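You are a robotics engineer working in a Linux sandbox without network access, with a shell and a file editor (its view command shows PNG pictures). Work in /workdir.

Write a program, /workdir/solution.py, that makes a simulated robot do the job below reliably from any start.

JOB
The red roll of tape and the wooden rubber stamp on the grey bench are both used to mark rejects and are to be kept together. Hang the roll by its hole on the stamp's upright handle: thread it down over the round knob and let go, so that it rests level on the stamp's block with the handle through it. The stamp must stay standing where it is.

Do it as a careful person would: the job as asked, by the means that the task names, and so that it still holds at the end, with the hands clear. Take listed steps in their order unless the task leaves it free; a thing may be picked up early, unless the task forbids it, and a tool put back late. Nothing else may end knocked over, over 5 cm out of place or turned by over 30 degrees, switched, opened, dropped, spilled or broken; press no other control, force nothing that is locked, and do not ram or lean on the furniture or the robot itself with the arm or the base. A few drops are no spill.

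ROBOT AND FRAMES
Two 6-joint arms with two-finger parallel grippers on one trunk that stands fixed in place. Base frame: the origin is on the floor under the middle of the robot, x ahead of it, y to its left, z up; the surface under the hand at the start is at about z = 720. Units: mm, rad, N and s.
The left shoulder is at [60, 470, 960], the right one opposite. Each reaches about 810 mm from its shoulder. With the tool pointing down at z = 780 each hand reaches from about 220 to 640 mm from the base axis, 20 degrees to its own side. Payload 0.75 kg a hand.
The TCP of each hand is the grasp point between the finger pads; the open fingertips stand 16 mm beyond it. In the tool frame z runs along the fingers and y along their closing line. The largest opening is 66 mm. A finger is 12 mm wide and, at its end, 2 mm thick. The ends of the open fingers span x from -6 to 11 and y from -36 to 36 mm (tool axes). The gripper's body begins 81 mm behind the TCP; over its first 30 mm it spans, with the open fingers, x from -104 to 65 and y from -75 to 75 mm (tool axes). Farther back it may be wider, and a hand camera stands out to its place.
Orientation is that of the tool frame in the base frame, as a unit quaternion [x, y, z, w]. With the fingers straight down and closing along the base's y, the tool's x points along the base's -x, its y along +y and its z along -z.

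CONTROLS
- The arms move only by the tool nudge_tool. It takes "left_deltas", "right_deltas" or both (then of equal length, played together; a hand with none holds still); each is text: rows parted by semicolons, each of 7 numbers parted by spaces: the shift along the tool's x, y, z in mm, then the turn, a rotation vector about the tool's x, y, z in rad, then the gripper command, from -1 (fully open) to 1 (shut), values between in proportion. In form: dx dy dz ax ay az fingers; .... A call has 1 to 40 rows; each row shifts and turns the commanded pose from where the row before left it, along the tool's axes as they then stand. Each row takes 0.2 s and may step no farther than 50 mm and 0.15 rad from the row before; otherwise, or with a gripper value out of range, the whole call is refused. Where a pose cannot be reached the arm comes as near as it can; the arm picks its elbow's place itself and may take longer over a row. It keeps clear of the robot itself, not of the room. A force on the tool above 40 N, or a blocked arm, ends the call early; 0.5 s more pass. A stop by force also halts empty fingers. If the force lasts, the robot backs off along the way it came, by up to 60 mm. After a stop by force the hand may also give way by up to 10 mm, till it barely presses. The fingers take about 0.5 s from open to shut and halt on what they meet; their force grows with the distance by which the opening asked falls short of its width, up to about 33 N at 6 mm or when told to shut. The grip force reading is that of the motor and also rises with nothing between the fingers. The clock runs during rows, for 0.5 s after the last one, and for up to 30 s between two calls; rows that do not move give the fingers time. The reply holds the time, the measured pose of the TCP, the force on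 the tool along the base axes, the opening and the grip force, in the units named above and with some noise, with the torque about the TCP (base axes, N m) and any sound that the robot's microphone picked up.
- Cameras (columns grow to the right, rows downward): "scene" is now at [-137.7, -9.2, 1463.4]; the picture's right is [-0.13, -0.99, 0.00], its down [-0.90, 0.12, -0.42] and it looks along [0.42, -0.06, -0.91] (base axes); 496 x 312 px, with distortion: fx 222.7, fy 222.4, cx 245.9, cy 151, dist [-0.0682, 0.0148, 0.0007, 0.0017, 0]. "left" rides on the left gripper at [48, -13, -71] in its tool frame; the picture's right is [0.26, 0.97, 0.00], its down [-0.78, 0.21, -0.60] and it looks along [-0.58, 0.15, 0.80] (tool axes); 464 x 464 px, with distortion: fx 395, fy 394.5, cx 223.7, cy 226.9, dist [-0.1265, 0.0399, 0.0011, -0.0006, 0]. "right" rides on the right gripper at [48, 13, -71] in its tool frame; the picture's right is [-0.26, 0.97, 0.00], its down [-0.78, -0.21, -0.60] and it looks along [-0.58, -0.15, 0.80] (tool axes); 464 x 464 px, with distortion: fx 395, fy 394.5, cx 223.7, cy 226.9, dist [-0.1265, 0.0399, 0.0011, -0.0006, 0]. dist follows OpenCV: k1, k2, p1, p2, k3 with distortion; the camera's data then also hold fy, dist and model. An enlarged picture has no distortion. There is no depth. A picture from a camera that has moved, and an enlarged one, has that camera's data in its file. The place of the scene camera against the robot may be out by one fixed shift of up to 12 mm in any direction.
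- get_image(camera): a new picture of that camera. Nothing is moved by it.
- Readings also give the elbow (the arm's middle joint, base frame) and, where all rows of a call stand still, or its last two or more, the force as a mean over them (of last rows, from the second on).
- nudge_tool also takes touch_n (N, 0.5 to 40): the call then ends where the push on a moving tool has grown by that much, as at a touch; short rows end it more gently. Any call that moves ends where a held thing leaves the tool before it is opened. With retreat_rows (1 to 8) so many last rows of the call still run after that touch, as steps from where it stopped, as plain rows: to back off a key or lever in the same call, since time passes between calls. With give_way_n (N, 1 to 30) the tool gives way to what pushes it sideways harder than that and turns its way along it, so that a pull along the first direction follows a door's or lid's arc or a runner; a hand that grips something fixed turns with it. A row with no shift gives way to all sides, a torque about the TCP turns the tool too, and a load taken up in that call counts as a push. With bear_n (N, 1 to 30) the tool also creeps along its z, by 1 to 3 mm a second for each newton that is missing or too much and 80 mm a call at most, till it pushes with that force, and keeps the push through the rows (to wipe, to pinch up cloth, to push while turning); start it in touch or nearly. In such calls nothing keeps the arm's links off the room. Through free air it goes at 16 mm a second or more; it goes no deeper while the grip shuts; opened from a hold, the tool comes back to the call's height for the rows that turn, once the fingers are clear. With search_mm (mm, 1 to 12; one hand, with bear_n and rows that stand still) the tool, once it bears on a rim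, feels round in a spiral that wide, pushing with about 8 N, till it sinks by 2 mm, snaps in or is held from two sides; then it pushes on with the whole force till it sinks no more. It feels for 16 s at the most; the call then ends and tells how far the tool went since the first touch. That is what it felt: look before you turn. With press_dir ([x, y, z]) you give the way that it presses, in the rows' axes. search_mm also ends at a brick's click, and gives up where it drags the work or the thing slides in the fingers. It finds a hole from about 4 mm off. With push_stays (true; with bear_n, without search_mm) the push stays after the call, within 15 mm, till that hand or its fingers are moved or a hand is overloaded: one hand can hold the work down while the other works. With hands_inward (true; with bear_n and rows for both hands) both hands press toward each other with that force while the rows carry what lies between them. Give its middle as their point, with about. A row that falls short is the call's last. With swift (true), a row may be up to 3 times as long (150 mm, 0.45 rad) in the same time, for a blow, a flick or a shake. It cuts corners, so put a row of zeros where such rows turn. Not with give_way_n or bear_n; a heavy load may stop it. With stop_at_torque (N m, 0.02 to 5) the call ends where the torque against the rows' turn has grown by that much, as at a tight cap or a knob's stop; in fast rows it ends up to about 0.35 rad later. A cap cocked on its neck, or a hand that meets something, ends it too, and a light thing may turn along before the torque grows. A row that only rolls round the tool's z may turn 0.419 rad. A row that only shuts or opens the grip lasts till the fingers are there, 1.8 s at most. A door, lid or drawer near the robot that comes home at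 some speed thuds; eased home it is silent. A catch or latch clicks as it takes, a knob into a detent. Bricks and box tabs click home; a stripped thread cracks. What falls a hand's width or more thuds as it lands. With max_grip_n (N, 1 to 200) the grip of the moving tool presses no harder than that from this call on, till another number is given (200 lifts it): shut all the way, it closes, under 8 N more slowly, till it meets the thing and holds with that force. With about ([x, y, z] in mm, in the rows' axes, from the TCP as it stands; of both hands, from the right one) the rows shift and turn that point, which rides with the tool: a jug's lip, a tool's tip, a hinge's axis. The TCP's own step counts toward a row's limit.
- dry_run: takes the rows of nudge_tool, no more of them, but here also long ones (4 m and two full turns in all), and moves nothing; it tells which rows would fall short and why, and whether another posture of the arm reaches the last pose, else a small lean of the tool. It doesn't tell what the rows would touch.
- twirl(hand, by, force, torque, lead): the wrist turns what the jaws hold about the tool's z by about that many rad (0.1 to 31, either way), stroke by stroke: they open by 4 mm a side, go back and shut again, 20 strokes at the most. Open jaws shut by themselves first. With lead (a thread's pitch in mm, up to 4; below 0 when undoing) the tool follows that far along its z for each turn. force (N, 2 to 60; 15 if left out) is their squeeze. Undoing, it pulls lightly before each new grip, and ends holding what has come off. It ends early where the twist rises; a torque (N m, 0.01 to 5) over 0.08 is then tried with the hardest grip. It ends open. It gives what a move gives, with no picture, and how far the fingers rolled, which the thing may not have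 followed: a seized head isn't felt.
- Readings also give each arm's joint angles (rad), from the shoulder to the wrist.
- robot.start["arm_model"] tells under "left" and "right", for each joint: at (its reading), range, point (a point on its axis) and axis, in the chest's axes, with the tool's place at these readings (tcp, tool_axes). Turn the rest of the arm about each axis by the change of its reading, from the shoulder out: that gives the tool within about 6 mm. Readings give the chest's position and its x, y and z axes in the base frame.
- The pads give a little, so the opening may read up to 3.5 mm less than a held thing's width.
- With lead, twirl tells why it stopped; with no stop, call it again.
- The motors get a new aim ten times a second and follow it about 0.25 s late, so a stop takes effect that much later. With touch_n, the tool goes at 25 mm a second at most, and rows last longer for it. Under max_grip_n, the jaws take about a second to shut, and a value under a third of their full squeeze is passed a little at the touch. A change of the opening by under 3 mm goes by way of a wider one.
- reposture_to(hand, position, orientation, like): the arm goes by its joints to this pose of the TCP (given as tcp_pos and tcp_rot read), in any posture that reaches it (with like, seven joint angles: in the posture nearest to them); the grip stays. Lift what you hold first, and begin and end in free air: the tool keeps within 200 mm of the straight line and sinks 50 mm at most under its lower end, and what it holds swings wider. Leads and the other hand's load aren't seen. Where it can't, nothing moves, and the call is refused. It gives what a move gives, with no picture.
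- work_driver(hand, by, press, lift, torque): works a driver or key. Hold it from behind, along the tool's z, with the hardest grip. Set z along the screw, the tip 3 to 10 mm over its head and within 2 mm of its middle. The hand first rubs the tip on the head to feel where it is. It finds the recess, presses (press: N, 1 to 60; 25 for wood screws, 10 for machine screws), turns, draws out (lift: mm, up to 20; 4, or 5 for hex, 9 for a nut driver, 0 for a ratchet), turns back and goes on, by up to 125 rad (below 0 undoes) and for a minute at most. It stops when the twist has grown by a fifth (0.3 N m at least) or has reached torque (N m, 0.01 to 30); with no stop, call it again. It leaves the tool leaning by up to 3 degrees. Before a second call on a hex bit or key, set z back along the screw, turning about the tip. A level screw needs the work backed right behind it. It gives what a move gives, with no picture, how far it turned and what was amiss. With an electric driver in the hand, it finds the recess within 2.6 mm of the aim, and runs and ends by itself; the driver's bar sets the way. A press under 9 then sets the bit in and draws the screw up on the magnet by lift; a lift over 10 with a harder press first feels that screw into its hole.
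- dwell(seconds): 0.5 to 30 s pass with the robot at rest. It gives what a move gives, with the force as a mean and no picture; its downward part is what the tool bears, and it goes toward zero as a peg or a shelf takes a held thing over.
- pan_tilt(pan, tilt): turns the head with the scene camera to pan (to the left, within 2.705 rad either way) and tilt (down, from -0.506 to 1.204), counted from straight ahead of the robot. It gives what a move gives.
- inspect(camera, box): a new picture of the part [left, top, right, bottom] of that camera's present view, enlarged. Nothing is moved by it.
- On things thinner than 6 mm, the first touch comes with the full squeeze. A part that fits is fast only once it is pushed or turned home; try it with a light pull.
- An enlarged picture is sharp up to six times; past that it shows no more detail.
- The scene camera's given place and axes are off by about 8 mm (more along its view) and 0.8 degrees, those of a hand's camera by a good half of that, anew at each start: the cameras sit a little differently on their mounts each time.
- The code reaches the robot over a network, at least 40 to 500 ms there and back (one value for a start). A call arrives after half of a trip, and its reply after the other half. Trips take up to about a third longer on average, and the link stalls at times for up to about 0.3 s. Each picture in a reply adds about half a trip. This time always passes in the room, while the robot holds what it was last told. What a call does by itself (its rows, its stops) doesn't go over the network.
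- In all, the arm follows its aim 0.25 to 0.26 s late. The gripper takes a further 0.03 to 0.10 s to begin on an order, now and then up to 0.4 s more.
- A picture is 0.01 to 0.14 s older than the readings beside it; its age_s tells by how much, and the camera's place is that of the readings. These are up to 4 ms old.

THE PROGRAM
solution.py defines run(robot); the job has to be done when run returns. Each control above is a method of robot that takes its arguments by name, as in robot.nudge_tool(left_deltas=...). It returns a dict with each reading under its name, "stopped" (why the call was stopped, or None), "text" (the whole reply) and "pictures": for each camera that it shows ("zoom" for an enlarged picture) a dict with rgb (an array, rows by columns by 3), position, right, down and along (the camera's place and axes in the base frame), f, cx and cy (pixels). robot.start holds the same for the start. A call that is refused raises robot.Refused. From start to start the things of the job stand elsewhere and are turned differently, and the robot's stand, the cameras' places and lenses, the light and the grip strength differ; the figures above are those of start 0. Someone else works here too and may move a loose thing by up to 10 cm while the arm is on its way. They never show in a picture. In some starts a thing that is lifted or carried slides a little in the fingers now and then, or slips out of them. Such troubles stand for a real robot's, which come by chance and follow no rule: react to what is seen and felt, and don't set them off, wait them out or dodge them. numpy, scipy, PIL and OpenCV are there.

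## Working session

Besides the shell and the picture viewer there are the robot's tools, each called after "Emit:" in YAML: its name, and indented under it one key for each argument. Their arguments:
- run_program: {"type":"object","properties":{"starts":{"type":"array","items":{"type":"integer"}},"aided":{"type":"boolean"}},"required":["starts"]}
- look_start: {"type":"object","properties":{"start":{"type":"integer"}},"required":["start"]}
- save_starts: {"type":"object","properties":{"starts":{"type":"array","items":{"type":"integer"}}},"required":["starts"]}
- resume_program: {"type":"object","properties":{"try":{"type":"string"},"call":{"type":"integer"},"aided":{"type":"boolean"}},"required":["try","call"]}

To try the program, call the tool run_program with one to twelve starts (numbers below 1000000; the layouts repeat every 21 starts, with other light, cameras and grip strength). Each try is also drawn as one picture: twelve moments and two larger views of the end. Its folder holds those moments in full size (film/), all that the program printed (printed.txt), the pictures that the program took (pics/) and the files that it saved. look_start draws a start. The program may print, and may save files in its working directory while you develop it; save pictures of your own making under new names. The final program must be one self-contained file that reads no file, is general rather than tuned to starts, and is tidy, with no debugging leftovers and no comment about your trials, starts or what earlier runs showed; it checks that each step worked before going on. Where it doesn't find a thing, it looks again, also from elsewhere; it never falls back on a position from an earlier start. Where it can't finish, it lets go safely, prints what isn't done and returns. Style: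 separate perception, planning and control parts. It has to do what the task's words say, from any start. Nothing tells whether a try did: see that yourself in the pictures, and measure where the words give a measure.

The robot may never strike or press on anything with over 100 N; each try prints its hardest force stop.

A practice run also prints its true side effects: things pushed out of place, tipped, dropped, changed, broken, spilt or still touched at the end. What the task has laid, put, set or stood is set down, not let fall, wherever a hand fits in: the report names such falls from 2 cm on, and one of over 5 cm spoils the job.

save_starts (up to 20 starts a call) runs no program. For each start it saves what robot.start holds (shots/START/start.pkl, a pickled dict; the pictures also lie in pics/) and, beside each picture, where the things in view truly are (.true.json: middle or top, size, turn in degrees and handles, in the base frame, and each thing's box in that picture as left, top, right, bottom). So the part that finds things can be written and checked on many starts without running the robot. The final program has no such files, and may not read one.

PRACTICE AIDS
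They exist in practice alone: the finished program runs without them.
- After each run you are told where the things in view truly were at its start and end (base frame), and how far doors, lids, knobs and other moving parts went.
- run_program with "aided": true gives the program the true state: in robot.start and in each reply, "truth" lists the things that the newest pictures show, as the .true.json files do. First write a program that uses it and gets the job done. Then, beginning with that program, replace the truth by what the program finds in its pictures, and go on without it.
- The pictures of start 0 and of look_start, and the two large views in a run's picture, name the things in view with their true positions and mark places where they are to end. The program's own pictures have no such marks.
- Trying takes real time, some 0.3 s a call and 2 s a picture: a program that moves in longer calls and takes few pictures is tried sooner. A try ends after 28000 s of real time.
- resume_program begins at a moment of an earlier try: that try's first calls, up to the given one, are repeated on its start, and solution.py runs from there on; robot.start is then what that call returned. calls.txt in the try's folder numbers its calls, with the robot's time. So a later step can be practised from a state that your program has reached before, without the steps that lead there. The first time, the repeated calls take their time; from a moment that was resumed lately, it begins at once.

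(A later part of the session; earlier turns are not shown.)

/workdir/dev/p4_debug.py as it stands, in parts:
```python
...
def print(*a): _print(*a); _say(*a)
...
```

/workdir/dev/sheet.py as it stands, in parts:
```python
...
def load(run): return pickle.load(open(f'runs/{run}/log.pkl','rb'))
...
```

Emit:
run_program:
  starts: [200,201,202,203,204,205,206,207,208,209,210]

```text
start 200: the program ran to its end; ended at 153 s after 89 calls; force stops 0; side effects: none; picture: runs/048_start200/film.png
truly, at the start (base frame, mm): roll of marking tape middle [316.0, -133.0, 729.0], turned -179.0 degrees; rubber stamp middle [435.0, 118.0, 759.0], turned -178.0 degrees; small white cup middle [557.0, 0.0, 759.0], turned -90.0 degrees; circuit board middle [557.0, -220.0, 729.0], turned -86.0 degrees; lid middle [657.0, 160.0, 930.0], turned -70.0 degrees; battery pack middle [597.0, -100.0, 731.0], turned -80.0 degrees; test button middle [542.0, -390.0, 772.0], slid to -0.0 (shut 0.0, open 4.0); hex key middle [632.0, -260.0, 722.0], turned -85.0 degrees; water bottle middle [657.0, 160.0, 826.0], turned -70.0 degrees; aluminium plate middle [547.0, 270.0, 721.0], turned -96.0 degrees; flash button middle [542.0, -440.0, 772.0], slid to -0.0 (shut 0.0, open 4.0)
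truly, at the end (base frame, mm): roll of marking tape middle [436.0, 119.0, 746.0], turned 114.0 degrees; rubber stamp middle [435.0, 118.0, 759.0], turned -178.0 degrees; test button middle [542.0, -390.0, 772.0], slid to -0.0 (shut 0.0, open 4.0); flash button middle [542.0, -440.0, 772.0], slid to -0.0 (shut 0.0, open 4.0); inspect button middle [600.0, 420.0, 787.0], slid to -0.0 (shut 0.0, open 4.0); aluminium plate middle [547.0, 270.0, 721.0], turned -96.0 degrees; circuit board middle [557.0, -220.0, 729.0], turned -86.0 degrees; tester lid clamp middle [621.0, -568.0, 817.0], turned to 90.0 degrees (shut 0.0, open 90.0); lid middle [657.0, 160.0, 930.0], turned -70.0 degrees; main switch middle [600.0, 600.0, 791.0], turned to 0.0 degrees (shut 0.0, open 90.0); reset button middle [680.0, 395.0, 787.0], slid to -0.0 (shut 0.0, open 4.0); tester lid middle [678.0, -470.0, 800.0], turned to -0.0 degrees (shut 0.0, open 100.0); hex key middle [632.0, -260.0, 722.0], turned -85.0 degrees; aluminium plate middle [647.0, 290.0, 721.0], turned -82.0 degrees; sprung pin bed middle [680.0, -470.0, 768.0], slid to -0.0 (shut 0.0, open 1.0); water bottle middle [657.0, 160.0, 826.0], turned -70.0 degrees
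truly, parts that move: test button slides from 0 (shut) to 4 (open) mm: -0 at the start, -0 to -0 on the way, -0 at the end; flash button slides from 0 (shut) to 4 (open) mm: -0 at the start, -0 to -0 on the way, -0 at the end; engrave button slides from 0 (shut) to 4 (open) mm: -0 at the start, -0 to -0 on the way, -0 at the end; main switch turns from 0 (shut) to 90 (open) degrees: 0 at the start, 0 to 0 on the way, 0 at the end; reset button slides from 0 (shut) to 4 (open) mm: -0 at the start, -0 to -0 on the way, -0 at the end; tester lid clamp turns from 0 (shut) to 90 (open) degrees: 90 at the start, 90 to 90 on the way, 90 at the end; tester lid turns from 0 (shut) to 100 (open) degrees: -0 at the start, -0 to -0 on the way, -0 at the end; sprung pin bed slides from 0 (shut) to 1 (open) mm: -0 at the start, -0 to -0 on the way, -0 at the end
Done: the roll rests level on the stamp's block, with the handle through it.

start 201: the program ran to its end; ended at 83 s after 65 calls; force stops 0; side effects: none; picture: runs/048_start201/film.png
truly, at the start (base frame, mm): roll of marking tape middle [267.0, -228.0, 729.0], turned -167.0 degrees; rubber stamp middle [330.0, 3.0, 759.0], turned 143.0 degrees; small white cup middle [454.0, 0.0, 759.0], turned -90.0 degrees; lid middle [554.0, 160.0, 930.0], turned -70.0 degrees; battery pack middle [494.0, -100.0, 731.0], turned -80.0 degrees; test button middle [442.0, -390.0, 772.0], slid to -0.0 (shut 0.0, open 4.0); water bottle middle [554.0, 160.0, 826.0], turned -70.0 degrees; circuit board middle [454.0, -220.0, 729.0], turned -86.0 degrees; flash button middle [442.0, -440.0, 772.0], slid to -0.0 (shut 0.0, open 4.0); aluminium plate middle [444.0, 270.0, 721.0], turned -96.0 degrees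; hex key middle [529.0, -260.0, 722.0], turned -85.0 degrees; battery pack middle [624.0, -35.0, 731.0], turned -95.0 degrees; tester lid middle [578.0, -470.0, 800.0], turned to -0.0 degrees (shut 0.0, open 100.0); tester lid clamp middle [521.0, -568.0, 817.0], turned to 90.0 degrees (shut 0.0, open 90.0); sprung pin bed middle [580.0, -470.0, 768.0], slid to -0.0 (shut 0.0, open 1.0)
truly, at the end (base frame, mm): roll of marking tape middle [330.0, -1.0, 746.0], turned 84.0 degrees; rubber stamp middle [331.0, 4.0, 759.0], turned 142.0 degrees; test button middle [442.0, -390.0, 772.0], slid to -0.0 (shut 0.0, open 4.0); flash button middle [442.0, -440.0, 772.0], slid to -0.0 (shut 0.0, open 4.0); inspect button middle [500.0, 420.0, 787.0], slid to -0.0 (shut 0.0, open 4.0); aluminium plate middle [444.0, 270.0, 721.0], turned -96.0 degrees; lid middle [554.0, 160.0, 930.0], turned -70.0 degrees; reset button middle [580.0, 395.0, 787.0], slid to -0.0 (shut 0.0, open 4.0); circuit board middle [454.0, -220.0, 729.0], turned -86.0 degrees; tester lid clamp middle [521.0, -568.0, 817.0], turned to 90.0 degrees (shut 0.0, open 90.0); tester lid middle [578.0, -470.0, 800.0], turned to -0.0 degrees (shut 0.0, open 100.0); main switch middle [500.0, 600.0, 791.0], turned to 0.0 degrees (shut 0.0, open 90.0); hex key middle [529.0, -260.0, 722.0], turned -85.0 degrees; sprung pin bed middle [580.0, -470.0, 768.0], slid to -0.0 (shut 0.0, open 1.0); aluminium plate middle [544.0, 290.0, 721.0], turned -82.0 degrees; water bottle middle [554.0, 160.0, 826.0], turned -70.0 degrees
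truly, parts that move: test button slides from 0 (shut) to 4 (open) mm: -0 at the start, -0 to -0 on the way, -0 at the end; flash button slides from 0 (shut) to 4 (open) mm: -0 at the start, -0 to -0 on the way, -0 at the end; tester lid turns from 0 (shut) to 100 (open) degrees: -0 at the start, -0 to -0 on the way, -0 at the end; tester lid clamp turns from 0 (shut) to 90 (open) degrees: 90 at the start, 90 to 90 on the way, 90 at the end; sprung pin bed slides from 0 (shut) to 1 (open) mm: -0 at the start, -0 to -0 on the way, -0 at the end; reset button slides from 0 (shut) to 4 (open) mm: -0 at the start, -0 to -0 on the way, -0 at the end; inspect button slides from 0 (shut) to 4 (open) mm: -0 at the start, -0 to -0 on the way, -0 at the end; engrave button slides from 0 (shut) to 4 (open) mm: -0 at the start, -0 to -0 on the way, -0 at the end
Done: the roll rests level on the stamp's block, with the handle through it.

start 202: the program ran to its end; ended at 225 s after 142 calls; force stops 0; side effects: none; picture: runs/048_start202/film.png
truly, at the start (base frame, mm): roll of marking tape middle [461.0, -80.0, 729.0], turned 158.0 degrees; rubber stamp middle [414.0, 83.0, 759.0], turned 24.0 degrees; small white cup middle [668.0, 100.0, 759.0], turned -90.0 degrees; aluminium plate middle [658.0, 370.0, 721.0], turned -96.0 degrees; water bottle middle [768.0, 260.0, 826.0], turned -70.0 degrees; test button middle [642.0, -290.0, 772.0], slid to -0.0 (shut 0.0, open 4.0); battery pack middle [708.0, 0.0, 731.0], turned -80.0 degrees
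truly, at the end (base frame, mm): roll of marking tape middle [413.0, 83.0, 746.0], turned 148.0 degrees; rubber stamp middle [414.0, 83.0, 759.0], turned 23.0 degrees; flash button middle [642.0, -340.0, 772.0], slid to -0.0 (shut 0.0, open 4.0); test button middle [642.0, -290.0, 772.0], slid to -0.0 (shut 0.0, open 4.0); aluminium plate middle [658.0, 370.0, 721.0], turned -96.0 degrees; tester lid clamp middle [721.0, -468.0, 817.0], turned to 90.0 degrees (shut 0.0, open 90.0)
truly, parts that move: test button slides from 0 (shut) to 4 (open) mm: -0 at the start, -0 to -0 on the way, -0 at the end; flash button slides from 0 (shut) to 4 (open) mm: -0 at the start, -0 to -0 on the way, -0 at the end; tester lid clamp turns from 0 (shut) to 90 (open) degrees: 90 at the start, 90 to 90 on the way, 90 at the end; tester lid turns from 0 (shut) to 100 (open) degrees: -0 at the start, -0 to -0 on the way, -0 at the end; sprung pin bed slides from 0 (shut) to 1 (open) mm: -0 at the start, -0 to -0 on the way, -0 at the end
Setback: the roll has moved.
Done: the roll rests level on the stamp's block, with the handle through it.

start 203: the program ran to its end; ended at 92 s after 59 calls; force stops 0; side effects: none; picture: runs/048_start203/film.png
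truly, at the start (base frame, mm): roll of marking tape middle [337.0, -162.0, 729.0], turned 35.0 degrees; rubber stamp middle [381.0, -19.0, 759.0], turned 48.0 degrees; small white cup middle [515.0, 0.0, 759.0], turned -90.0 degrees; lid middle [615.0, 160.0, 930.0], turned -70.0 degrees; water bottle middle [615.0, 160.0, 826.0], turned -70.0 degrees; battery pack middle [555.0, -100.0, 731.0], turned -80.0 degrees; aluminium plate middle [505.0, 270.0, 721.0], turned -96.0 degrees; circuit board middle [515.0, -220.0, 729.0], turned -86.0 degrees; test button middle [492.0, -390.0, 772.0], slid to -0.0 (shut 0.0, open 4.0); battery pack middle [685.0, -35.0, 731.0], turned -95.0 degrees; flash button middle [492.0, -440.0, 772.0], slid to -0.0 (shut 0.0, open 4.0); aluminium plate middle [605.0, 290.0, 721.0], turned -82.0 degrees
truly, at the end (base frame, mm): roll of marking tape middle [383.0, -19.0, 746.0], turned 152.0 degrees; rubber stamp middle [381.0, -19.0, 759.0], turned 48.0 degrees; test button middle [492.0, -390.0, 772.0], slid to -0.0 (shut 0.0, open 4.0); flash button middle [492.0, -440.0, 772.0], slid to -0.0 (shut 0.0, open 4.0); inspect button middle [550.0, 420.0, 787.0], slid to -0.0 (shut 0.0, open 4.0); aluminium plate middle [505.0, 270.0, 721.0], turned -96.0 degrees; circuit board middle [515.0, -220.0, 729.0], turned -86.0 degrees; tester lid clamp middle [571.0, -568.0, 817.0], turned to 90.0 degrees (shut 0.0, open 90.0); reset button middle [630.0, 395.0, 787.0], slid to -0.0 (shut 0.0, open 4.0); lid middle [615.0, 160.0, 930.0], turned -70.0 degrees; main switch middle [550.0, 600.0, 791.0], turned to 0.0 degrees (shut 0.0, open 90.0); tester lid middle [628.0, -470.0, 800.0], turned to -0.0 degrees (shut 0.0, open 100.0);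 hex key middle [590.0, -260.0, 722.0], turned -85.0 degrees; sprung pin bed middle [630.0, -470.0, 768.0], slid to -0.0 (shut 0.0, open 1.0); aluminium plate middle [605.0, 290.0, 721.0], turned -82.0 degrees; water bottle middle [615.0, 160.0, 826.0], turned -70.0 degrees
truly, parts that move: test button slides from 0 (shut) to 4 (open) mm: -0 at the start, -0 to -0 on the way, -0 at the end; flash button slides from 0 (shut) to 4 (open) mm: -0 at the start, -0 to -0 on the way, -0 at the end; reset button slides from 0 (shut) to 4 (open) mm: -0 at the start, -0 to -0 on the way, -0 at the end; tester lid clamp turns from 0 (shut) to 90 (open) degrees: 90 at the start, 90 to 90 on the way, 90 at the end; tester lid turns from 0 (shut) to 100 (open) degrees: -0 at the start, -0 to -0 on the way, -0 at the end; sprung pin bed slides from 0 (shut) to 1 (open) mm: -0 at the start, -0 to -0 on the way, -0 at the end; inspect button slides from 0 (shut) to 4 (open) mm: -0 at the start, -0 to -0 on the way, -0 at the end; main switch turns from 0 (shut) to 90 (open) degrees: 0 at the start, 0 to 0 on the way, 0 at the end
Done: the roll rests level on the stamp's block, with the handle through it.

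start 204: the program ran to its end; ended at 138 s after 98 calls; force stops 0; side effects: none; picture: runs/048_start204/film.png
truly, at the start (base frame, mm): roll of marking tape middle [287.0, -55.0, 729.0], turned -22.0 degrees; rubber stamp middle [397.0, 187.0, 759.0], turned 63.0 degrees; small white cup middle [503.0, 50.0, 759.0], turned -90.0 degrees; lid middle [603.0, 210.0, 930.0], turned -70.0 degrees; battery pack middle [543.0, -50.0, 731.0], turned -80.0 degrees; circuit board middle [503.0, -170.0, 729.0], turned -86.0 degrees; water bottle middle [603.0, 210.0, 826.0], turned -70.0 degrees; hex key middle [578.0, -210.0, 722.0], turned -85.0 degrees; aluminium plate middle [493.0, 320.0, 721.0], turned -96.0 degrees; test button middle [542.0, -340.0, 772.0], slid to -0.0 (shut 0.0, open 4.0); battery pack middle [673.0, 15.0, 731.0], turned -95.0 degrees
truly, at the end (base frame, mm): roll of marking tape middle [396.0, 183.0, 746.0], turned 167.0 degrees; rubber stamp middle [397.0, 187.0, 759.0], turned 63.0 degrees; flash button middle [542.0, -390.0, 772.0], slid to -0.0 (shut 0.0, open 4.0); test button middle [542.0, -340.0, 772.0], slid to -0.0 (shut 0.0, open 4.0); aluminium plate middle [493.0, 320.0, 721.0], turned -96.0 degrees; lid middle [603.0, 210.0, 930.0], turned -70.0 degrees; inspect button middle [600.0, 470.0, 787.0], slid to -0.0 (shut 0.0, open 4.0); water bottle middle [603.0, 210.0, 826.0], turned -70.0 degrees; circuit board middle [503.0, -170.0, 729.0], turned -86.0 degrees; tester lid clamp middle [621.0, -518.0, 817.0], turned to 90.0 degrees (shut 0.0, open 90.0); aluminium plate middle [593.0, 340.0, 721.0], turned -82.0 degrees; hex key middle [578.0, -210.0, 722.0], turned -85.0 degrees; tester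 lid middle [678.0, -420.0, 800.0], turned to -0.0 degrees (shut 0.0, open 100.0); reset button middle [680.0, 445.0, 787.0], slid to -0.0 (shut 0.0, open 4.0); sprung pin bed middle [680.0, -420.0, 768.0], slid to -0.0 (shut 0.0, open 1.0); small white cup middle [503.0, 50.0, 759.0], turned -90.0 degrees
truly, parts that move: test button slides from 0 (shut) to 4 (open) mm: -0 at the start, -0 to -0 on the way, -0 at the end; inspect button slides from 0 (shut) to 4 (open) mm: -0 at the start, -0 to -0 on the way, -0 at the end; engrave button slides from 0 (shut) to 4 (open) mm: -0 at the start, -0 to -0 on the way, -0 at the end; reset button slides from 0 (shut) to 4 (open) mm: -0 at the start, -0 to -0 on the way, -0 at the end; main switch turns from 0 (shut) to 90 (open) degrees: 0 at the start, 0 to 0 on the way, 0 at the end; flash button slides from 0 (shut) to 4 (open) mm: -0 at the start, -0 to -0 on the way, -0 at the end; tester lid clamp turns from 0 (shut) to 90 (open) degrees: 90 at the start, 90 to 90 on the way, 90 at the end; tester lid turns from 0 (shut) to 100 (open) degrees: -0 at the start, -0 to -0 on the way, -0 at the end
Setback: the left arm did not get there (stopped in row 1 (left hand): the held thing left the tool; the commanded pose is now the measured one).
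Setback: the roll has moved.
Done: the roll rests level on the stamp's block, with the handle through it.

start 205: the program ran to its end; ended at 85 s after 53 calls; force stops 0; side effects: none; picture: runs/048_start205/film.png
truly, at the start (base frame, mm): roll of marking tape middle [334.0, -87.0, 729.0], turned 16.0 degrees; rubber stamp middle [350.0, 140.0, 759.0], turned -36.0 degrees; small white cup middle [569.0, 50.0, 759.0], turned -90.0 degrees; circuit board middle [569.0, -170.0, 729.0], turned -86.0 degrees; battery pack middle [609.0, -50.0, 731.0], turned -80.0 degrees; test button middle [542.0, -340.0, 772.0], slid to -0.0 (shut 0.0, open 4.0); lid middle [669.0, 210.0, 930.0], turned -70.0 degrees; flash button middle [542.0, -390.0, 772.0], slid to -0.0 (shut 0.0, open 4.0); hex key middle [644.0, -210.0, 722.0], turned -85.0 degrees
truly, at the end (base frame, mm): roll of marking tape middle [352.0, 140.0, 746.0], turned 37.0 degrees; rubber stamp middle [350.0, 140.0, 759.0], turned -36.0 degrees; flash button middle [542.0, -390.0, 772.0], slid to -0.0 (shut 0.0, open 4.0); test button middle [542.0, -340.0, 772.0], slid to -0.0 (shut 0.0, open 4.0); inspect button middle [600.0, 470.0, 787.0], slid to -0.0 (shut 0.0, open 4.0); aluminium plate middle [559.0, 320.0, 721.0], turned -96.0 degrees; tester lid clamp middle [621.0, -518.0, 817.0], turned to 90.0 degrees (shut 0.0, open 90.0); lid middle [669.0, 210.0, 930.0], turned -70.0 degrees; tester lid middle [678.0, -420.0, 800.0], turned to -0.0 degrees (shut 0.0, open 100.0); circuit board middle [569.0, -170.0, 729.0], turned -86.0 degrees; reset button middle [680.0, 445.0, 787.0], slid to -0.0 (shut 0.0, open 4.0); sprung pin bed middle [680.0, -420.0, 768.0],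 slid to -0.0 (shut 0.0, open 1.0); water bottle middle [669.0, 210.0, 826.0], turned -70.0 degrees; aluminium plate middle [659.0, 340.0, 721.0], turned -82.0 degrees; hex key middle [644.0, -210.0, 722.0], turned -85.0 degrees
truly, parts that move: test button slides from 0 (shut) to 4 (open) mm: -0 at the start, -0 to -0 on the way, -0 at the end; flash button slides from 0 (shut) to 4 (open) mm: -0 at the start, -0 to -0 on the way, -0 at the end; inspect button slides from 0 (shut) to 4 (open) mm: -0 at the start, -0 to -0 on the way, -0 at the end; engrave button slides from 0 (shut) to 4 (open) mm: -0 at the start, -0 to -0 on the way, -0 at the end; reset button slides from 0 (shut) to 4 (open) mm: -0 at the start, -0 to -0 on the way, -0 at the end; main switch turns from 0 (shut) to 90 (open) degrees: 0 at the start, 0 to 0 on the way, 0 at the end; tester lid clamp turns from 0 (shut) to 90 (open) degrees: 90 at the start, 90 to 90 on the way, 90 at the end; tester lid turns from 0 (shut) to 100 (open) degrees: -0 at the start, -0 to -0 on the way, -0 at the end
Done: the roll rests level on the stamp's block, with the handle through it.

start 206: the program ran to its end; ended at 148 s after 101 calls; force stops 0; side effects: none; picture: runs/048_start206/film.png
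truly, at the start (base frame, mm): roll of marking tape middle [437.0, -169.0, 729.0], turned -3.0 degrees; rubber stamp middle [359.0, 150.0, 759.0], turned 114.0 degrees; lid middle [660.0, 210.0, 930.0], turned -70.0 degrees; small white cup middle [560.0, 50.0, 759.0], turned -90.0 degrees
truly, at the end (base frame, mm): roll of marking tape middle [360.0, 151.0, 746.0], turned -111.0 degrees; rubber stamp middle [359.0, 150.0, 759.0], turned 114.0 degrees; flash button middle [542.0, -390.0, 772.0], slid to -0.0 (shut 0.0, open 4.0); test button middle [542.0, -340.0, 772.0], slid to -0.0 (shut 0.0, open 4.0); inspect button middle [600.0, 470.0, 787.0], slid to -0.0 (shut 0.0, open 4.0); aluminium plate middle [550.0, 320.0, 721.0], turned -96.0 degrees; lid middle [660.0, 210.0, 930.0], turned -70.0 degrees; tester lid clamp middle [621.0, -518.0, 817.0], turned to 90.0 degrees (shut 0.0, open 90.0); circuit board middle [560.0, -170.0, 729.0], turned -86.0 degrees; tester lid middle [678.0, -420.0, 800.0], turned to -0.0 degrees (shut 0.0, open 100.0); reset button middle [680.0, 445.0, 787.0], slid to -0.0 (shut 0.0, open 4.0); water bottle middle [660.0, 210.0, 826.0], turned -70.0 degrees; aluminium plate middle [650.0, 340.0, 721.0], turned -82.0 degrees; sprung pin bed middle [680.0, -420.0, 768.0], slid to -0.0 (shut 0.0, open 1.0); hex key middle [635.0, -210.0, 722.0], turned -85.0 degrees
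truly, parts that move: inspect button slides from 0 (shut) to 4 (open) mm: -0 at the start, -0 to -0 on the way, -0 at the end; engrave button slides from 0 (shut) to 4 (open) mm: -0 at the start, -0 to -0 on the way, -0 at the end; reset button slides from 0 (shut) to 4 (open) mm: -0 at the start, -0 to -0 on the way, -0 at the end; main switch turns from 0 (shut) to 90 (open) degrees: 0 at the start, 0 to 0 on the way, 0 at the end; flash button slides from 0 (shut) to 4 (open) mm: -0 at the start, -0 to -0 on the way, -0 at the end; test button slides from 0 (shut) to 4 (open) mm: -0 at the start, -0 to -0 on the way, -0 at the end; tester lid clamp turns from 0 (shut) to 90 (open) degrees: 90 at the start, 90 to 90 on the way, 90 at the end; tester lid turns from 0 (shut) to 100 (open) degrees: -0 at the start, -0 to -0 on the way, -0 at the end
Done: the roll rests level on the stamp's block, with the handle through it.

start 207: the program ran to its end; ended at 81 s after 59 calls; force stops 0; side effects: none; picture: runs/048_start207/film.png
truly, at the start (base frame, mm): roll of marking tape middle [299.0, -46.0, 729.0], turned 136.0 degrees; rubber stamp middle [436.0, 6.0, 759.0], turned -93.0 degrees; lid middle [580.0, 260.0, 930.0], turned -70.0 degrees; small white cup middle [480.0, 100.0, 759.0], turned -90.0 degrees; water bottle middle [580.0, 260.0, 826.0], turned -70.0 degrees; battery pack middle [520.0, 0.0, 731.0], turned -80.0 degrees; circuit board middle [480.0, -120.0, 729.0], turned -86.0 degrees; test button middle [542.0, -290.0, 772.0], slid to -0.0 (shut 0.0, open 4.0); flash button middle [542.0, -340.0, 772.0], slid to -0.0 (shut 0.0, open 4.0); hex key middle [555.0, -160.0, 722.0], turned -85.0 degrees; aluminium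 plate middle [470.0, 370.0, 721.0], turned -96.0 degrees; battery pack middle [650.0, 65.0, 731.0], turned -95.0 degrees
truly, at the end (base frame, mm): roll of marking tape middle [435.0, 8.0, 746.0], turned 165.0 degrees; rubber stamp middle [436.0, 6.0, 759.0], turned -93.0 degrees; lid middle [580.0, 260.0, 930.0], turned -70.0 degrees; aluminium plate middle [470.0, 370.0, 721.0], turned -96.0 degrees; flash button middle [542.0, -340.0, 772.0], slid to -0.0 (shut 0.0, open 4.0); test button middle [542.0, -290.0, 772.0], slid to -0.0 (shut 0.0, open 4.0); water bottle middle [580.0, 260.0, 826.0], turned -70.0 degrees; tester lid clamp middle [621.0, -468.0, 817.0], turned to 90.0 degrees (shut 0.0, open 90.0); aluminium plate middle [570.0, 390.0, 721.0], turned -82.0 degrees; small white cup middle [480.0, 100.0, 759.0], turned -90.0 degrees; circuit board middle [480.0, -120.0, 729.0], turned -86.0 degrees; tester lid middle [678.0, -370.0, 800.0], turned to -0.0 degrees (shut 0.0, open 100.0); hex key middle [555.0, -160.0, 722.0], turned -85.0 degrees; engrave button middle [600.0, 600.0, 787.0], slid to -0.0 (shut 0.0, open 4.0); sprung pin bed middle [680.0, -370.0, 768.0], slid to -0.0 (shut 0.0, open 1.0); reset button middle [680.0, 495.0, 787.0], slid to -0.0 (shut 0.0, open 4.0)
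truly, parts that move: test button slides from 0 (shut) to 4 (open) mm: -0 at the start, -0 to -0 on the way, -0 at the end; flash button slides from 0 (shut) to 4 (open) mm: -0 at the start, -0 to -0 on the way, -0 at the end; inspect button slides from 0 (shut) to 4 (open) mm: -0 at the start, -0 to -0 on the way, -0 at the end; engrave button slides from 0 (shut) to 4 (open) mm: -0 at the start, -0 to -0 on the way, -0 at the end; reset button slides from 0 (shut) to 4 (open) mm: -0 at the start, -0 to -0 on the way, -0 at the end; tester lid clamp turns from 0 (shut) to 90 (open) degrees: 90 at the start, 90 to 90 on the way, 90 at the end; tester lid turns from 0 (shut) to 100 (open) degrees: -0 at the start, -0 to -0 on the way, -0 at the end; sprung pin bed slides from 0 (shut) to 1 (open) mm: -0 at the start, -0 to -0 on the way, -0 at the end
Done: the roll rests level on the stamp's block, with the handle through it.

start 208: the program ran to its end; ended at 86 s after 53 calls; force stops 0; side effects: none; picture: runs/048_start208/film.png
truly, at the start (base frame, mm): roll of marking tape middle [369.0, -122.0, 729.0], turned 40.0 degrees; rubber stamp middle [423.0, 67.0, 759.0], turned 164.0 degrees; lid middle [707.0, 110.0, 930.0], turned -70.0 degrees; aluminium plate middle [597.0, 220.0, 721.0], turned -96.0 degrees; small white cup middle [607.0, -50.0, 759.0], turned -90.0 degrees; circuit board middle [607.0, -270.0, 729.0], turned -86.0 degrees; water bottle middle [707.0, 110.0, 826.0], turned -70.0 degrees; test button middle [592.0, -440.0, 772.0], slid to -0.0 (shut 0.0, open 4.0); battery pack middle [647.0, -150.0, 731.0], turned -80.0 degrees; inspect button middle [650.0, 370.0, 787.0], slid to -0.0 (shut 0.0, open 4.0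)
truly, at the end (base frame, mm): roll of marking tape middle [422.0, 68.0, 746.0], turned 98.0 degrees; rubber stamp middle [423.0, 67.0, 759.0], turned 165.0 degrees; test button middle [592.0, -440.0, 772.0], slid to -0.0 (shut 0.0, open 4.0); flash button middle [592.0, -490.0, 772.0], slid to -0.0 (shut 0.0, open 4.0); inspect button middle [650.0, 370.0, 787.0], slid to -0.0 (shut 0.0, open 4.0); engrave button middle [650.0, 450.0, 787.0], slid to -0.0 (shut 0.0, open 4.0); circuit board middle [607.0, -270.0, 729.0], turned -86.0 degrees; aluminium plate middle [597.0, 220.0, 721.0], turned -96.0 degrees; main switch middle [650.0, 550.0, 791.0], turned to 0.0 degrees (shut 0.0, open 90.0); hex key middle [682.0, -310.0, 722.0], turned -85.0 degrees
truly, parts that move: test button slides from 0 (shut) to 4 (open) mm: -0 at the start, -0 to -0 on the way, -0 at the end; inspect button slides from 0 (shut) to 4 (open) mm: -0 at the start, -0 to -0 on the way, -0 at the end; engrave button slides from 0 (shut) to 4 (open) mm: -0 at the start, -0 to -0 on the way, -0 at the end; main switch turns from 0 (shut) to 90 (open) degrees: 0 at the start, 0 to 0 on the way, 0 at the end; flash button slides from 0 (shut) to 4 (open) mm: -0 at the start, -0 to -0 on the way, -0 at the end; reset button slides from 0 (shut) to 4 (open) mm: -0 at the start, -0 to -0 on the way, -0 at the end
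Done: the roll rests level on the stamp's block, with the handle through it.

start 209: the program ran to its end; ended at 87 s after 61 calls; force stops 3, the hardest at 40 N; side effects: none; picture: runs/048_start209/film.png
truly, at the start (base frame, mm): roll of marking tape middle [295.0, -200.0, 729.0], turned -67.0 degrees; rubber stamp middle [416.0, 88.0, 759.0], turned -73.0 degrees; test button middle [542.0, -340.0, 772.0], slid to -0.0 (shut 0.0, open 4.0); flash button middle [542.0, -390.0, 772.0], slid to -0.0 (shut 0.0, open 4.0); tester lid clamp middle [621.0, -518.0, 817.0], turned to 90.0 degrees (shut 0.0, open 90.0); circuit board middle [493.0, -170.0, 729.0], turned -86.0 degrees; tester lid middle [678.0, -420.0, 800.0], turned to -0.0 degrees (shut 0.0, open 100.0); hex key middle [568.0, -210.0, 722.0], turned -85.0 degrees; lid middle [593.0, 210.0, 930.0], turned -70.0 degrees; sprung pin bed middle [680.0, -420.0, 768.0], slid to -0.0 (shut 0.0, open 1.0); small white cup middle [493.0, 50.0, 759.0], turned -90.0 degrees; battery pack middle [533.0, -50.0, 731.0], turned -80.0 degrees; water bottle middle [593.0, 210.0, 826.0], turned -70.0 degrees
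truly, at the end (base frame, mm): roll of marking tape middle [416.0, 86.0, 746.0], turned -85.0 degrees; rubber stamp middle [416.0, 88.0, 759.0], turned -73.0 degrees; flash button middle [542.0, -390.0, 772.0], slid to -0.0 (shut 0.0, open 4.0); test button middle [542.0, -340.0, 772.0], slid to -0.0 (shut 0.0, open 4.0); aluminium plate middle [483.0, 320.0, 721.0], turned -96.0 degrees; lid middle [593.0, 210.0, 930.0], turned -70.0 degrees; inspect button middle [600.0, 470.0, 787.0], slid to -0.0 (shut 0.0, open 4.0); water bottle middle [593.0, 210.0, 826.0], turned -70.0 degrees; tester lid clamp middle [621.0, -518.0, 817.0], turned to 90.0 degrees (shut 0.0, open 90.0); circuit board middle [493.0, -170.0, 729.0], turned -86.0 degrees; aluminium plate middle [583.0, 340.0, 721.0], turned -82.0 degrees; engrave button middle [600.0, 550.0, 787.0], slid to -0.0 (shut 0.0, open 4.0); hex key middle [568.0, -210.0, 722.0], turned -85.0 degrees; tester lid middle [678.0, -420.0, 800.0], turned to -0.0 degrees (shut 0.0, open 100.0); reset button middle [680.0, 445.0, 787.0], slid to -0.0 (shut 0.0, open 4.0); sprung pin bed middle [680.0, -420.0, 768.0], slid to -0.0 (shut 0.0, open 1.0)
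truly, parts that move: test button slides from 0 (shut) to 4 (open) mm: -0 at the start, -0 to -0 on the way, -0 at the end; flash button slides from 0 (shut) to 4 (open) mm: -0 at the start, -0 to -0 on the way, -0 at the end; tester lid clamp turns from 0 (shut) to 90 (open) degrees: 90 at the start, 90 to 90 on the way, 90 at the end; tester lid turns from 0 (shut) to 100 (open) degrees: -0 at the start, -0 to -0 on the way, -0 at the end; sprung pin bed slides from 0 (shut) to 1 (open) mm: -0 at the start, -0 to -0 on the way, -0 at the end; inspect button slides from 0 (shut) to 4 (open) mm: -0 at the start, -0 to -0 on the way, -0 at the end; engrave button slides from 0 (shut) to 4 (open) mm: -0 at the start, -0 to -0 on the way, -0 at the end; reset button slides from 0 (shut) to 4 (open) mm: -0 at the start, -0 to -0 on the way, -0 at the end
Setback: the right arm did not get there (stopped in row 4 (right hand): the force on the tool passed its limit at 40 N (the readings are from after the stop); the commanded pose is now the measured one).
Setback: the right arm did not get there (stopped in row 3 (right hand): the force on the tool passed its limit at 40 N (the readings are from after the stop); the commanded pose is now the measured one).
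Setback: the right arm did not get there (stopped in row 4 (right hand): the force on the tool passed its limit at 40 N (the readings are from after the stop); the commanded pose is now the measured one).
Done: the roll rests level on the stamp's block, with the handle through it.

start 210: the program ran to its end; ended at 94 s after 68 calls; force stops 0; side effects: none; picture: runs/048_start210/film.png
truly, at the start (base frame, mm): roll of marking tape middle [341.0, -238.0, 729.0], turned 152.0 degrees; rubber stamp middle [367.0, 25.0, 759.0], turned 157.0 degrees; small white cup middle [517.0, 0.0, 759.0], turned -90.0 degrees; lid middle [617.0, 160.0, 930.0], turned -70.0 degrees; test button middle [492.0, -390.0, 772.0], slid to -0.0 (shut 0.0, open 4.0); flash button middle [492.0, -440.0, 772.0], slid to -0.0 (shut 0.0, open 4.0); battery pack middle [557.0, -100.0, 731.0], turned -80.0 degrees; water bottle middle [617.0, 160.0, 826.0], turned -70.0 degrees; tester lid middle [628.0, -470.0, 800.0], turned to -0.0 degrees (shut 0.0, open 100.0); tester lid clamp middle [571.0, -568.0, 817.0], turned to 90.0 degrees (shut 0.0, open 90.0); circuit board middle [517.0, -220.0, 729.0], turned -86.0 degrees; aluminium plate middle [507.0, 270.0, 721.0], turned -96.0 degrees; sprung pin bed middle [630.0, -470.0, 768.0], slid to -0.0 (shut 0.0, open 1.0); hex key middle [592.0, -260.0, 722.0], turned -85.0 degrees; battery pack middle [687.0, -35.0, 731.0], turned -95.0 degrees
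truly, at the end (base frame, mm): roll of marking tape middle [369.0, 23.0, 746.0], turned -178.0 degrees; rubber stamp middle [367.0, 25.0, 759.0], turned 157.0 degrees; test button middle [492.0, -390.0, 772.0], slid to -0.0 (shut 0.0, open 4.0); flash button middle [492.0, -440.0, 772.0], slid to -0.0 (shut 0.0, open 4.0); inspect button middle [550.0, 420.0, 787.0], slid to -0.0 (shut 0.0, open 4.0); aluminium plate middle [507.0, 270.0, 721.0], turned -96.0 degrees; tester lid clamp middle [571.0, -568.0, 817.0], turned to 90.0 degrees (shut 0.0, open 90.0); circuit board middle [517.0, -220.0, 729.0], turned -86.0 degrees; reset button middle [630.0, 395.0, 787.0], slid to -0.0 (shut 0.0, open 4.0); lid middle [617.0, 160.0, 930.0], turned -70.0 degrees; tester lid middle [628.0, -470.0, 800.0], turned to -0.0 degrees (shut 0.0, open 100.0); main switch middle [550.0, 600.0, 791.0], turned to 0.0 degrees (shut 0.0, open 90.0); hex key middle [592.0, -260.0, 722.0], turned -85.0 degrees; sprung pin bed middle [630.0, -470.0, 768.0], slid to -0.0 (shut 0.0, open 1.0); aluminium plate middle [607.0, 290.0, 721.0], turned -82.0 degrees; water bottle middle [617.0, 160.0, 826.0], turned -70.0 degrees
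truly, parts that move: test button slides from 0 (shut) to 4 (open) mm: -0 at the start, -0 to -0 on the way, -0 at the end; flash button slides from 0 (shut) to 4 (open) mm: -0 at the start, -0 to -0 on the way, -0 at the end; tester lid turns from 0 (shut) to 100 (open) degrees: -0 at the start, -0 to -0 on the way, -0 at the end; tester lid clamp turns from 0 (shut) to 90 (open) degrees: 90 at the start, 90 to 90 on the way, 90 at the end; sprung pin bed slides from 0 (shut) to 1 (open) mm: -0 at the start, -0 to -0 on the way, -0 at the end; inspect button slides from 0 (shut) to 4 (open) mm: -0 at the start, -0 to -0 on the way, -0 at the end; main switch turns from 0 (shut) to 90 (open) degrees: 0 at the start, 0 to 0 on the way, 0 at the end; reset button slides from 0 (shut) to 4 (open) mm: -0 at the start, -0 to -0 on the way, -0 at the end
Setback: the roll has moved.
Done: the roll rests level on the stamp's block, with the handle through it.
```

View /workdir/runs/048_start209/film.png

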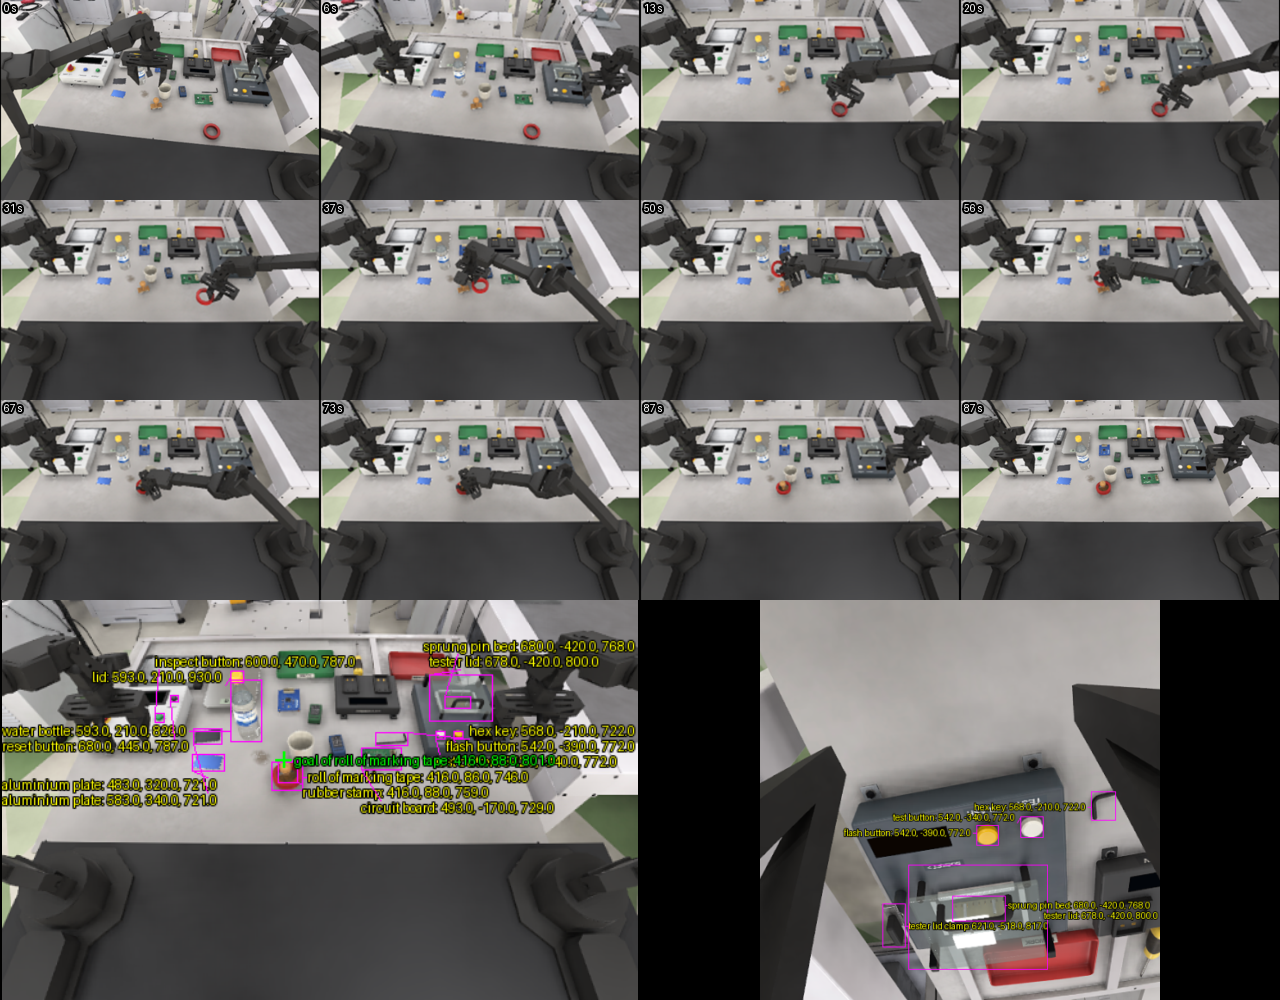

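```bash
cd /workdir; cat runs/048_start209/calls.txt | cut -c1-200 | head -70; ls runs/048_start209 runs/048_start209/pics runs/048_start209/film
```

```text
1 3.5 s nudge_tool
2 5.5 s nudge_tool
3 6.7 s pan_tilt
4 6.7 s get_image
5 6.9 s inspect
6 12.6 s nudge_tool
7 12.7 s get_image
8 14.6 s nudge_tool
9 16.0 s nudge_tool
10 17.4 s nudge_tool
11 17.5 s get_image
12 19.5 s nudge_tool
13 19.6 s get_image
14 21.4 s nudge_tool
15 21.5 s get_image
16 23.0 s nudge_tool
17 23.1 s get_image
18 24.7 s nudge_tool
19 24.9 s get_image
20 26.4 s nudge_tool
21 28.2 s nudge_tool
22 28.3 s get_image
23 31.1 s nudge_tool
24 36.9 s nudge_tool
25 37.0 s get_image
26 39.2 s nudge_tool
27 39.3 s get_image
28 41.1 s nudge_tool
29 41.2 s get_image
30 42.9 s nudge_tool
31 42.9 s get_image
32 49.6 s nudge_tool
33 49.7 s get_image
34 52.5 s nudge_tool
35 54.1 s nudge_tool
36 54.2 s get_image
37 56.0 s nudge_tool
38 56.1 s get_image
39 57.9 s nudge_tool
40 58.0 s get_image
41 60.0 s nudge_tool
42 60.1 s get_image
43 61.9 s nudge_tool
44 62.0 s get_image
45 63.8 s nudge_tool
46 63.9 s get_image
47 65.5 s nudge_tool
48 65.6 s get_image
49 67.3 s nudge_tool
50 67.4 s get_image
51 69.4 s nudge_tool
52 70.6 s nudge_tool
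53 71.8 s nudge_tool
54 73.4 s nudge_tool
55 75.0 s nudge_tool
56 77.2 s nudge_tool
57 78.8 s nudge_tool
58 80.4 s nudge_tool
59 82.5 s nudge_tool
60 82.6 s get_image
61 86.9 s nudge_tool
runs/048_start209:
calls.txt
film
film.png
pics
printed.txt
solution.py

runs/048_start209/film:
00_0s.png
01_6s.png
02_13s.png
03_20s.png
04_31s.png
05_37s.png
06_50s.png
07_56s.png
08_67s.png
09_73s.png
10_87s.png
11_87s.png

runs/048_start209/pics:
000_left.json
000_left.png
000_right.json
000_right.png
000_scene.json
000_scene.png
005_scene.json
005_scene.png
006_zoom.json
006_zoom.png
009_right.json
009_right.png
013_right.json
013_right.png
016_right.json
016_right.png
018_right.json
018_right.png
020_right.json
020_right.png
023_right.json
023_right.png
026_right.json
026_right.png
031_right.json
031_right.png
033_right.json
033_right.png
035_right.json
035_right.png
038_right.json
038_right.png
041_right.json
041_right.png
044_right.json
044_right.png
047_right.json
047_right.png
049_right.json
049_right.png
051_right.json
051_right.png
054_right.json
054_right.png
056_right.json
056_right.png
058_right.json
058_right.png
061_right.json
061_right.png
073_right.json
073_right.png
```

```bash
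cd /workdir; cat > dev/forces.py <<'E'
import pickle,sys,glob,numpy as np
np.set_printoptions(precision=2,suppress=True,linewidth=200)
L=pickle.load(open(sys.argv[1]+'/log.pkl','rb'))
for i,(n,k,r) in enumerate(L):
    if n=='nudge_tool':
        s='left' if 'left_deltas' in k else 'right'
        print(i,s[0],np.round(r[s+'_tcp_pos']),'F',np.round(r[s+'_contact_force']),'q',np.array(r[s+'_joint angles'])[[0,1,3,4,5,6]],(r['stopped'] or '')[:60])
E
python3 dev/forces.py runs/044_start20 | sed -n 12,45p
python3 - <<'E'
import json,glob,numpy as np
for f in sorted(glob.glob('/workdir/runs/048_start209/pics/0[2-4]*_right.json')):
    j=json.load(open(f)); print(f[-14:],np.round(j['position']),np.round(j['along'],2))
E
```

```text
21 r [ 279. -228.  761.] F [ 10.   9. -12.] q [0.8  0.37 2.23 0.12 0.5  1.4 ] 
23 r [ 277. -227.  858.] F [ -1.  -0. -12.] q [0.8  0.1  2.18 0.09 0.83 1.43] 
24 r [421.  71. 861.] F [-3. -6.  4.] q [ 1.02  0.78  1.18 -0.2   0.56  2.15] 
26 r [387.  65. 853.] F [-12. -20.  -1.] q [ 1.05  0.87  0.92 -0.1   1.01  2.1 ] 
27 r [387.  64. 842.] F [-1. -1.  4.] q [ 1.05  0.89  0.92 -0.11  1.    2.1 ] 
29 r [387.  67. 831.] F [-14. -26.   0.] q [ 1.06  0.93  0.88 -0.15  1.02  2.17] 
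31 r [386.  65. 818.] F [4. 5. 6.] q [ 1.07  0.95  0.9  -0.16  1.    2.18] 
33 r [385.  66. 798.] F [-1. -3.  5.] q [ 1.07  0.98  0.9  -0.16  0.98  2.18] 
35 r [384.  58. 788.] F [15. 28. -7.] q [ 1.06  0.96  0.97 -0.16  0.91  2.18] 
37 r [387.  57. 784.] F [5. 9. 2.] q [ 1.05  0.96  0.99 -0.16  0.89  2.18] 
39 r [389.  58. 775.] F [ -8. -16.   4.] q [ 1.06  0.98  0.97 -0.17  0.88  2.19] 
41 r [386.  56. 760.] F [4. 4. 5.] q [ 1.06  1.    1.   -0.18  0.84  2.2 ] 
43 r [384.  54. 756.] F [ -6. -10.   5.] q [ 1.06  1.    1.   -0.18  0.85  2.21] 
44 r [384.  54. 756.] F [ -8. -13.   4.] q [ 1.06  1.    1.   -0.18  0.85  2.21] 
45 r [383.  51. 756.] F [-3. -5. -7.] q [ 1.06  1.    1.   -0.18  0.87  2.2 ] 
46 r [383.  55. 768.] F [13. 20. -8.] q [ 1.06  0.98  1.   -0.18  0.86  2.2 ] 
47 r [381.  54. 788.] F [14. 24. -8.] q [ 1.07  0.93  1.03 -0.18  0.87  2.2 ] 
48 r [375.  49. 815.] F [11. 21. -7.] q [ 1.07  0.87  1.06 -0.17  0.93  2.2 ] 
49 r [374.  49. 860.] F [ 1.  1. -9.] q [ 1.07  0.81  1.01 -0.16  1.03  2.18] 
50 r [374.  50. 863.] F [ 9. 16. -4.] q [ 1.07  0.81  1.   -0.16  1.04  2.18] 
51 r [378.  96. 853.] F [-16. -33.  -1.] q [ 1.1   1.06  0.55 -0.16  1.24  2.17] 
53 r [372.  94. 857.] F [-15. -32.  -3.] q [ 1.1   1.03  0.6  -0.11  1.23  2.04] stopped in row 3 (right hand): the force on the tool passed 
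54 r [ 323. -372.  992.] F [14.  6.  1.] q [ 0.29 -0.23  2.05  0.09  1.33  0.28] 
55 l [396.  79. 842.] F [-14.  17.  -0.] q [0.86 0.69 1.26 0.01 1.2  0.86] 
57 l [374.  73. 887.] F [-1.  2. -9.] q [0.9  0.61 1.25 0.   1.29 0.9 ] 
59 l [326. 374. 991.] F [13. -6.  1.] q [ 0.34 -0.23  2.06  0.01  1.3   0.34] 
63 r [403.  60. 836.] F [-18. -23.   1.] q [0.94 0.91 0.91 0.22 0.98 1.85] 
66 r [402.  62. 837.] F [ -6. -10.   3.] q [0.94 0.92 0.9  0.23 0.99 1.85] 
67 r [388.  41. 855.] F [17. 23. -4.] q [0.94 0.79 1.09 0.23 0.95 2.05] 
68 r [389.  41. 826.] F [3. 5. 6.] q [0.94 0.81 1.14 0.24 0.84 2.02] 
70 r [390.  43. 795.] F [-14. -20.   3.] q [0.94 0.88 1.12 0.24 0.81 2.  ] 
72 r [390.  49. 776.] F [-14. -20.   5.] q [0.95 0.94 1.08 0.24 0.8  2.01] 
74 r [388.  53. 764.] F [-12. -19.   6.] q [0.95 0.96 1.07 0.25 0.77 2.02] 
76 r [388.  58. 753.] F [ -8. -11.   6.] q [0.96 1.   1.04 0.26 0.76 2.01] 
020_right.json [ 253. -192.  828.] [ 0.31 -0.44 -0.84]
023_right.json [ 251. -193.  816.] [ 0.31 -0.44 -0.84]
026_right.json [ 252. -192.  836.] [ 0.31 -0.44 -0.84]
031_right.json [415.  -7. 918.] [-0.46  0.46 -0.76]
033_right.json [403. -12. 911.] [-0.34  0.55 -0.77]
035_right.json [394. -14. 918.] [-0.24  0.61 -0.76]
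038_right.json [383. -15. 915.] [-0.12  0.66 -0.74]
041_right.json [365.  86. 943.] [ 0.49 -0.18 -0.85]
044_right.json [352.  96. 919.] [ 0.36 -0.4  -0.84]
047_right.json [352.  97. 906.] [ 0.36 -0.4  -0.84]
049_right.json [352.  98. 894.] [ 0.36 -0.4  -0.84]
```

```bash
cd /workdir; python3 - <<'E'
from PIL import Image
fs=['runs/048_start209/pics/%s_right.png'%k for k in ('026','031','033','035','038','041')]
im=Image.new('RGB',(464*3,464*2))
for i,f in enumerate(fs): im.paste(Image.open(f),(464*(i%3),464*(i//3)))
im.resize((1044,696)).save('pics/t.png')
E
```

```text
(no output)
```

View /workdir/pics/t.png

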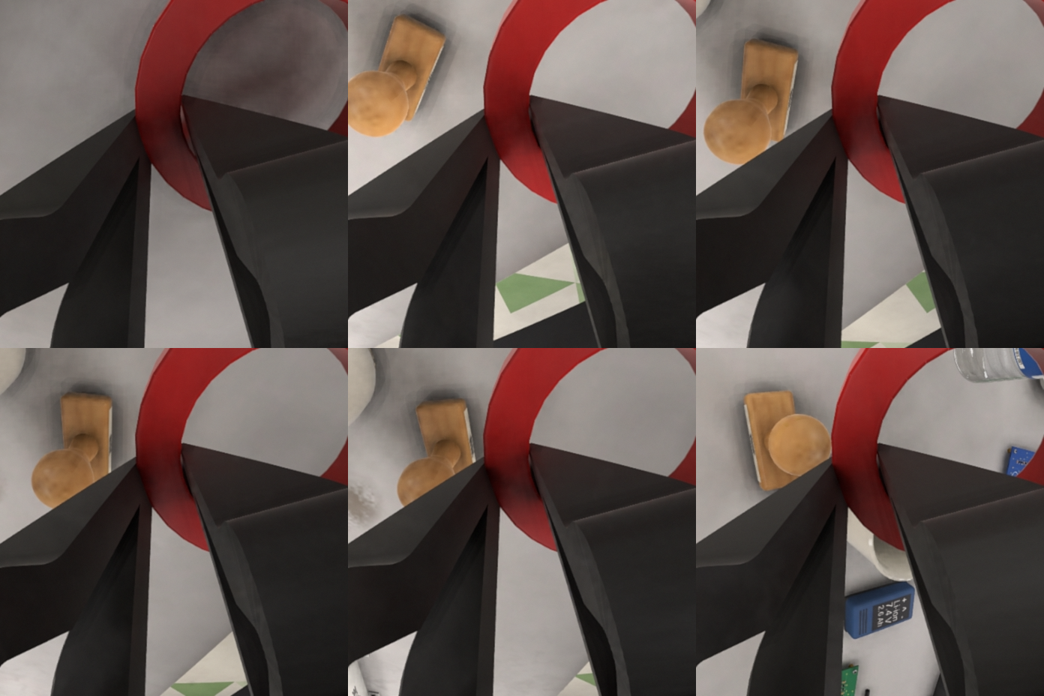

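```bash
cd /workdir; cat > dev/elbow.py <<'E'
import pickle,sys,glob,numpy as np
np.set_printoptions(precision=2,suppress=True,linewidth=200)
rows=[];stops=[]
for f in sorted(glob.glob('runs/*/log.pkl')):
    try: L=pickle.load(open(f,'rb'))
    except Exception as e: continue
    mn=9
    for i,(n,k,r) in enumerate(L):
        if n=='nudge_tool':
            s='left' if 'left_deltas' in k else 'right'
            q=np.array(r[s+'_joint angles'])[[0,1,3,4,5,6]]
            if r[s+'_tcp_pos'][2]>770: rows.append((q[2],np.linalg.norm(r[s+'_contact_force']),q[4]))
            if r['stopped'] and 'force' in r['stopped']: stops.append((f,i,np.round(r[s+'_tcp_pos']),q[2],q[4]))
rows=np.array(rows); np.save('dev/elbow.npy',rows)
for a in np.arange(0.3,2.4,0.1):
    m=(rows[:,0]>=a)&(rows[:,0]<a+0.1)
    if m.any(): print(round(a,1),m.sum(),np.percentile(rows[m,1],[50,90,99,100]).round())
for s in stops: print(s)
E
time python3 dev/elbow.py; cat dev/test_plan2.py | head -50; ls shots | head -50
```

```text
import sys,json,glob,pickle; sys.path.insert(0,'dev')
from final import *
from clut import load
from multiprocessing import Pool
class R: pass
def one(d):
    i=int(d.split('start')[1])%21
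    r=R(); r.start=pickle.load(open(f'shots/{i}/start.pkl','rb'))
    v=View(load(sorted(glob.glob(d+'/pics/*zoom*.png'))[0])); roll,st=locate(ROLL,v),locate(STAMP,v)
    c=clutter_near(v,st,roll); out=f'{i:2} n{len(c):3} '
    for side in ('left','right'):
        a=Arm(r,side); out+=f'| {side} g {min(2,plan_grasp(a,roll,st)[0]) if roll else np.nan:.1f} '
        for cl in (c[:0],c):
            c2,w=plan_threading(a,st,pinch(a),cl)
            out+=f' {c2:.1f} '+(f'{np.degrees(w.bearing):3.0f}/{np.degrees(w.lean):.0f}' if w else '      ')
    return out
if __name__=='__main__':
    for o in Pool(4).map(one,sorted(glob.glob('runs/03[12]_*'),key=lambda s:int(s.split('start')[1])%21)): print(o)
0
1
10
11
12
13
14
15
16
17
18
19
2
20
21
22
23
24
25
26
27
28
29
3
30
31
32
33
34
35
36
37
38
39
4
5
6
7
8
9Traceback (most recent call last):
  File "/workdir/dev/elbow.py", line 8, in <module>
    for i,(n,k,r) in enumerate(L):
          ^^^^^^^
ValueError: not enough values to unpack (expected 3, got 2)

real	0m0.234s
user	0m0.238s
sys	0m0.060s
```

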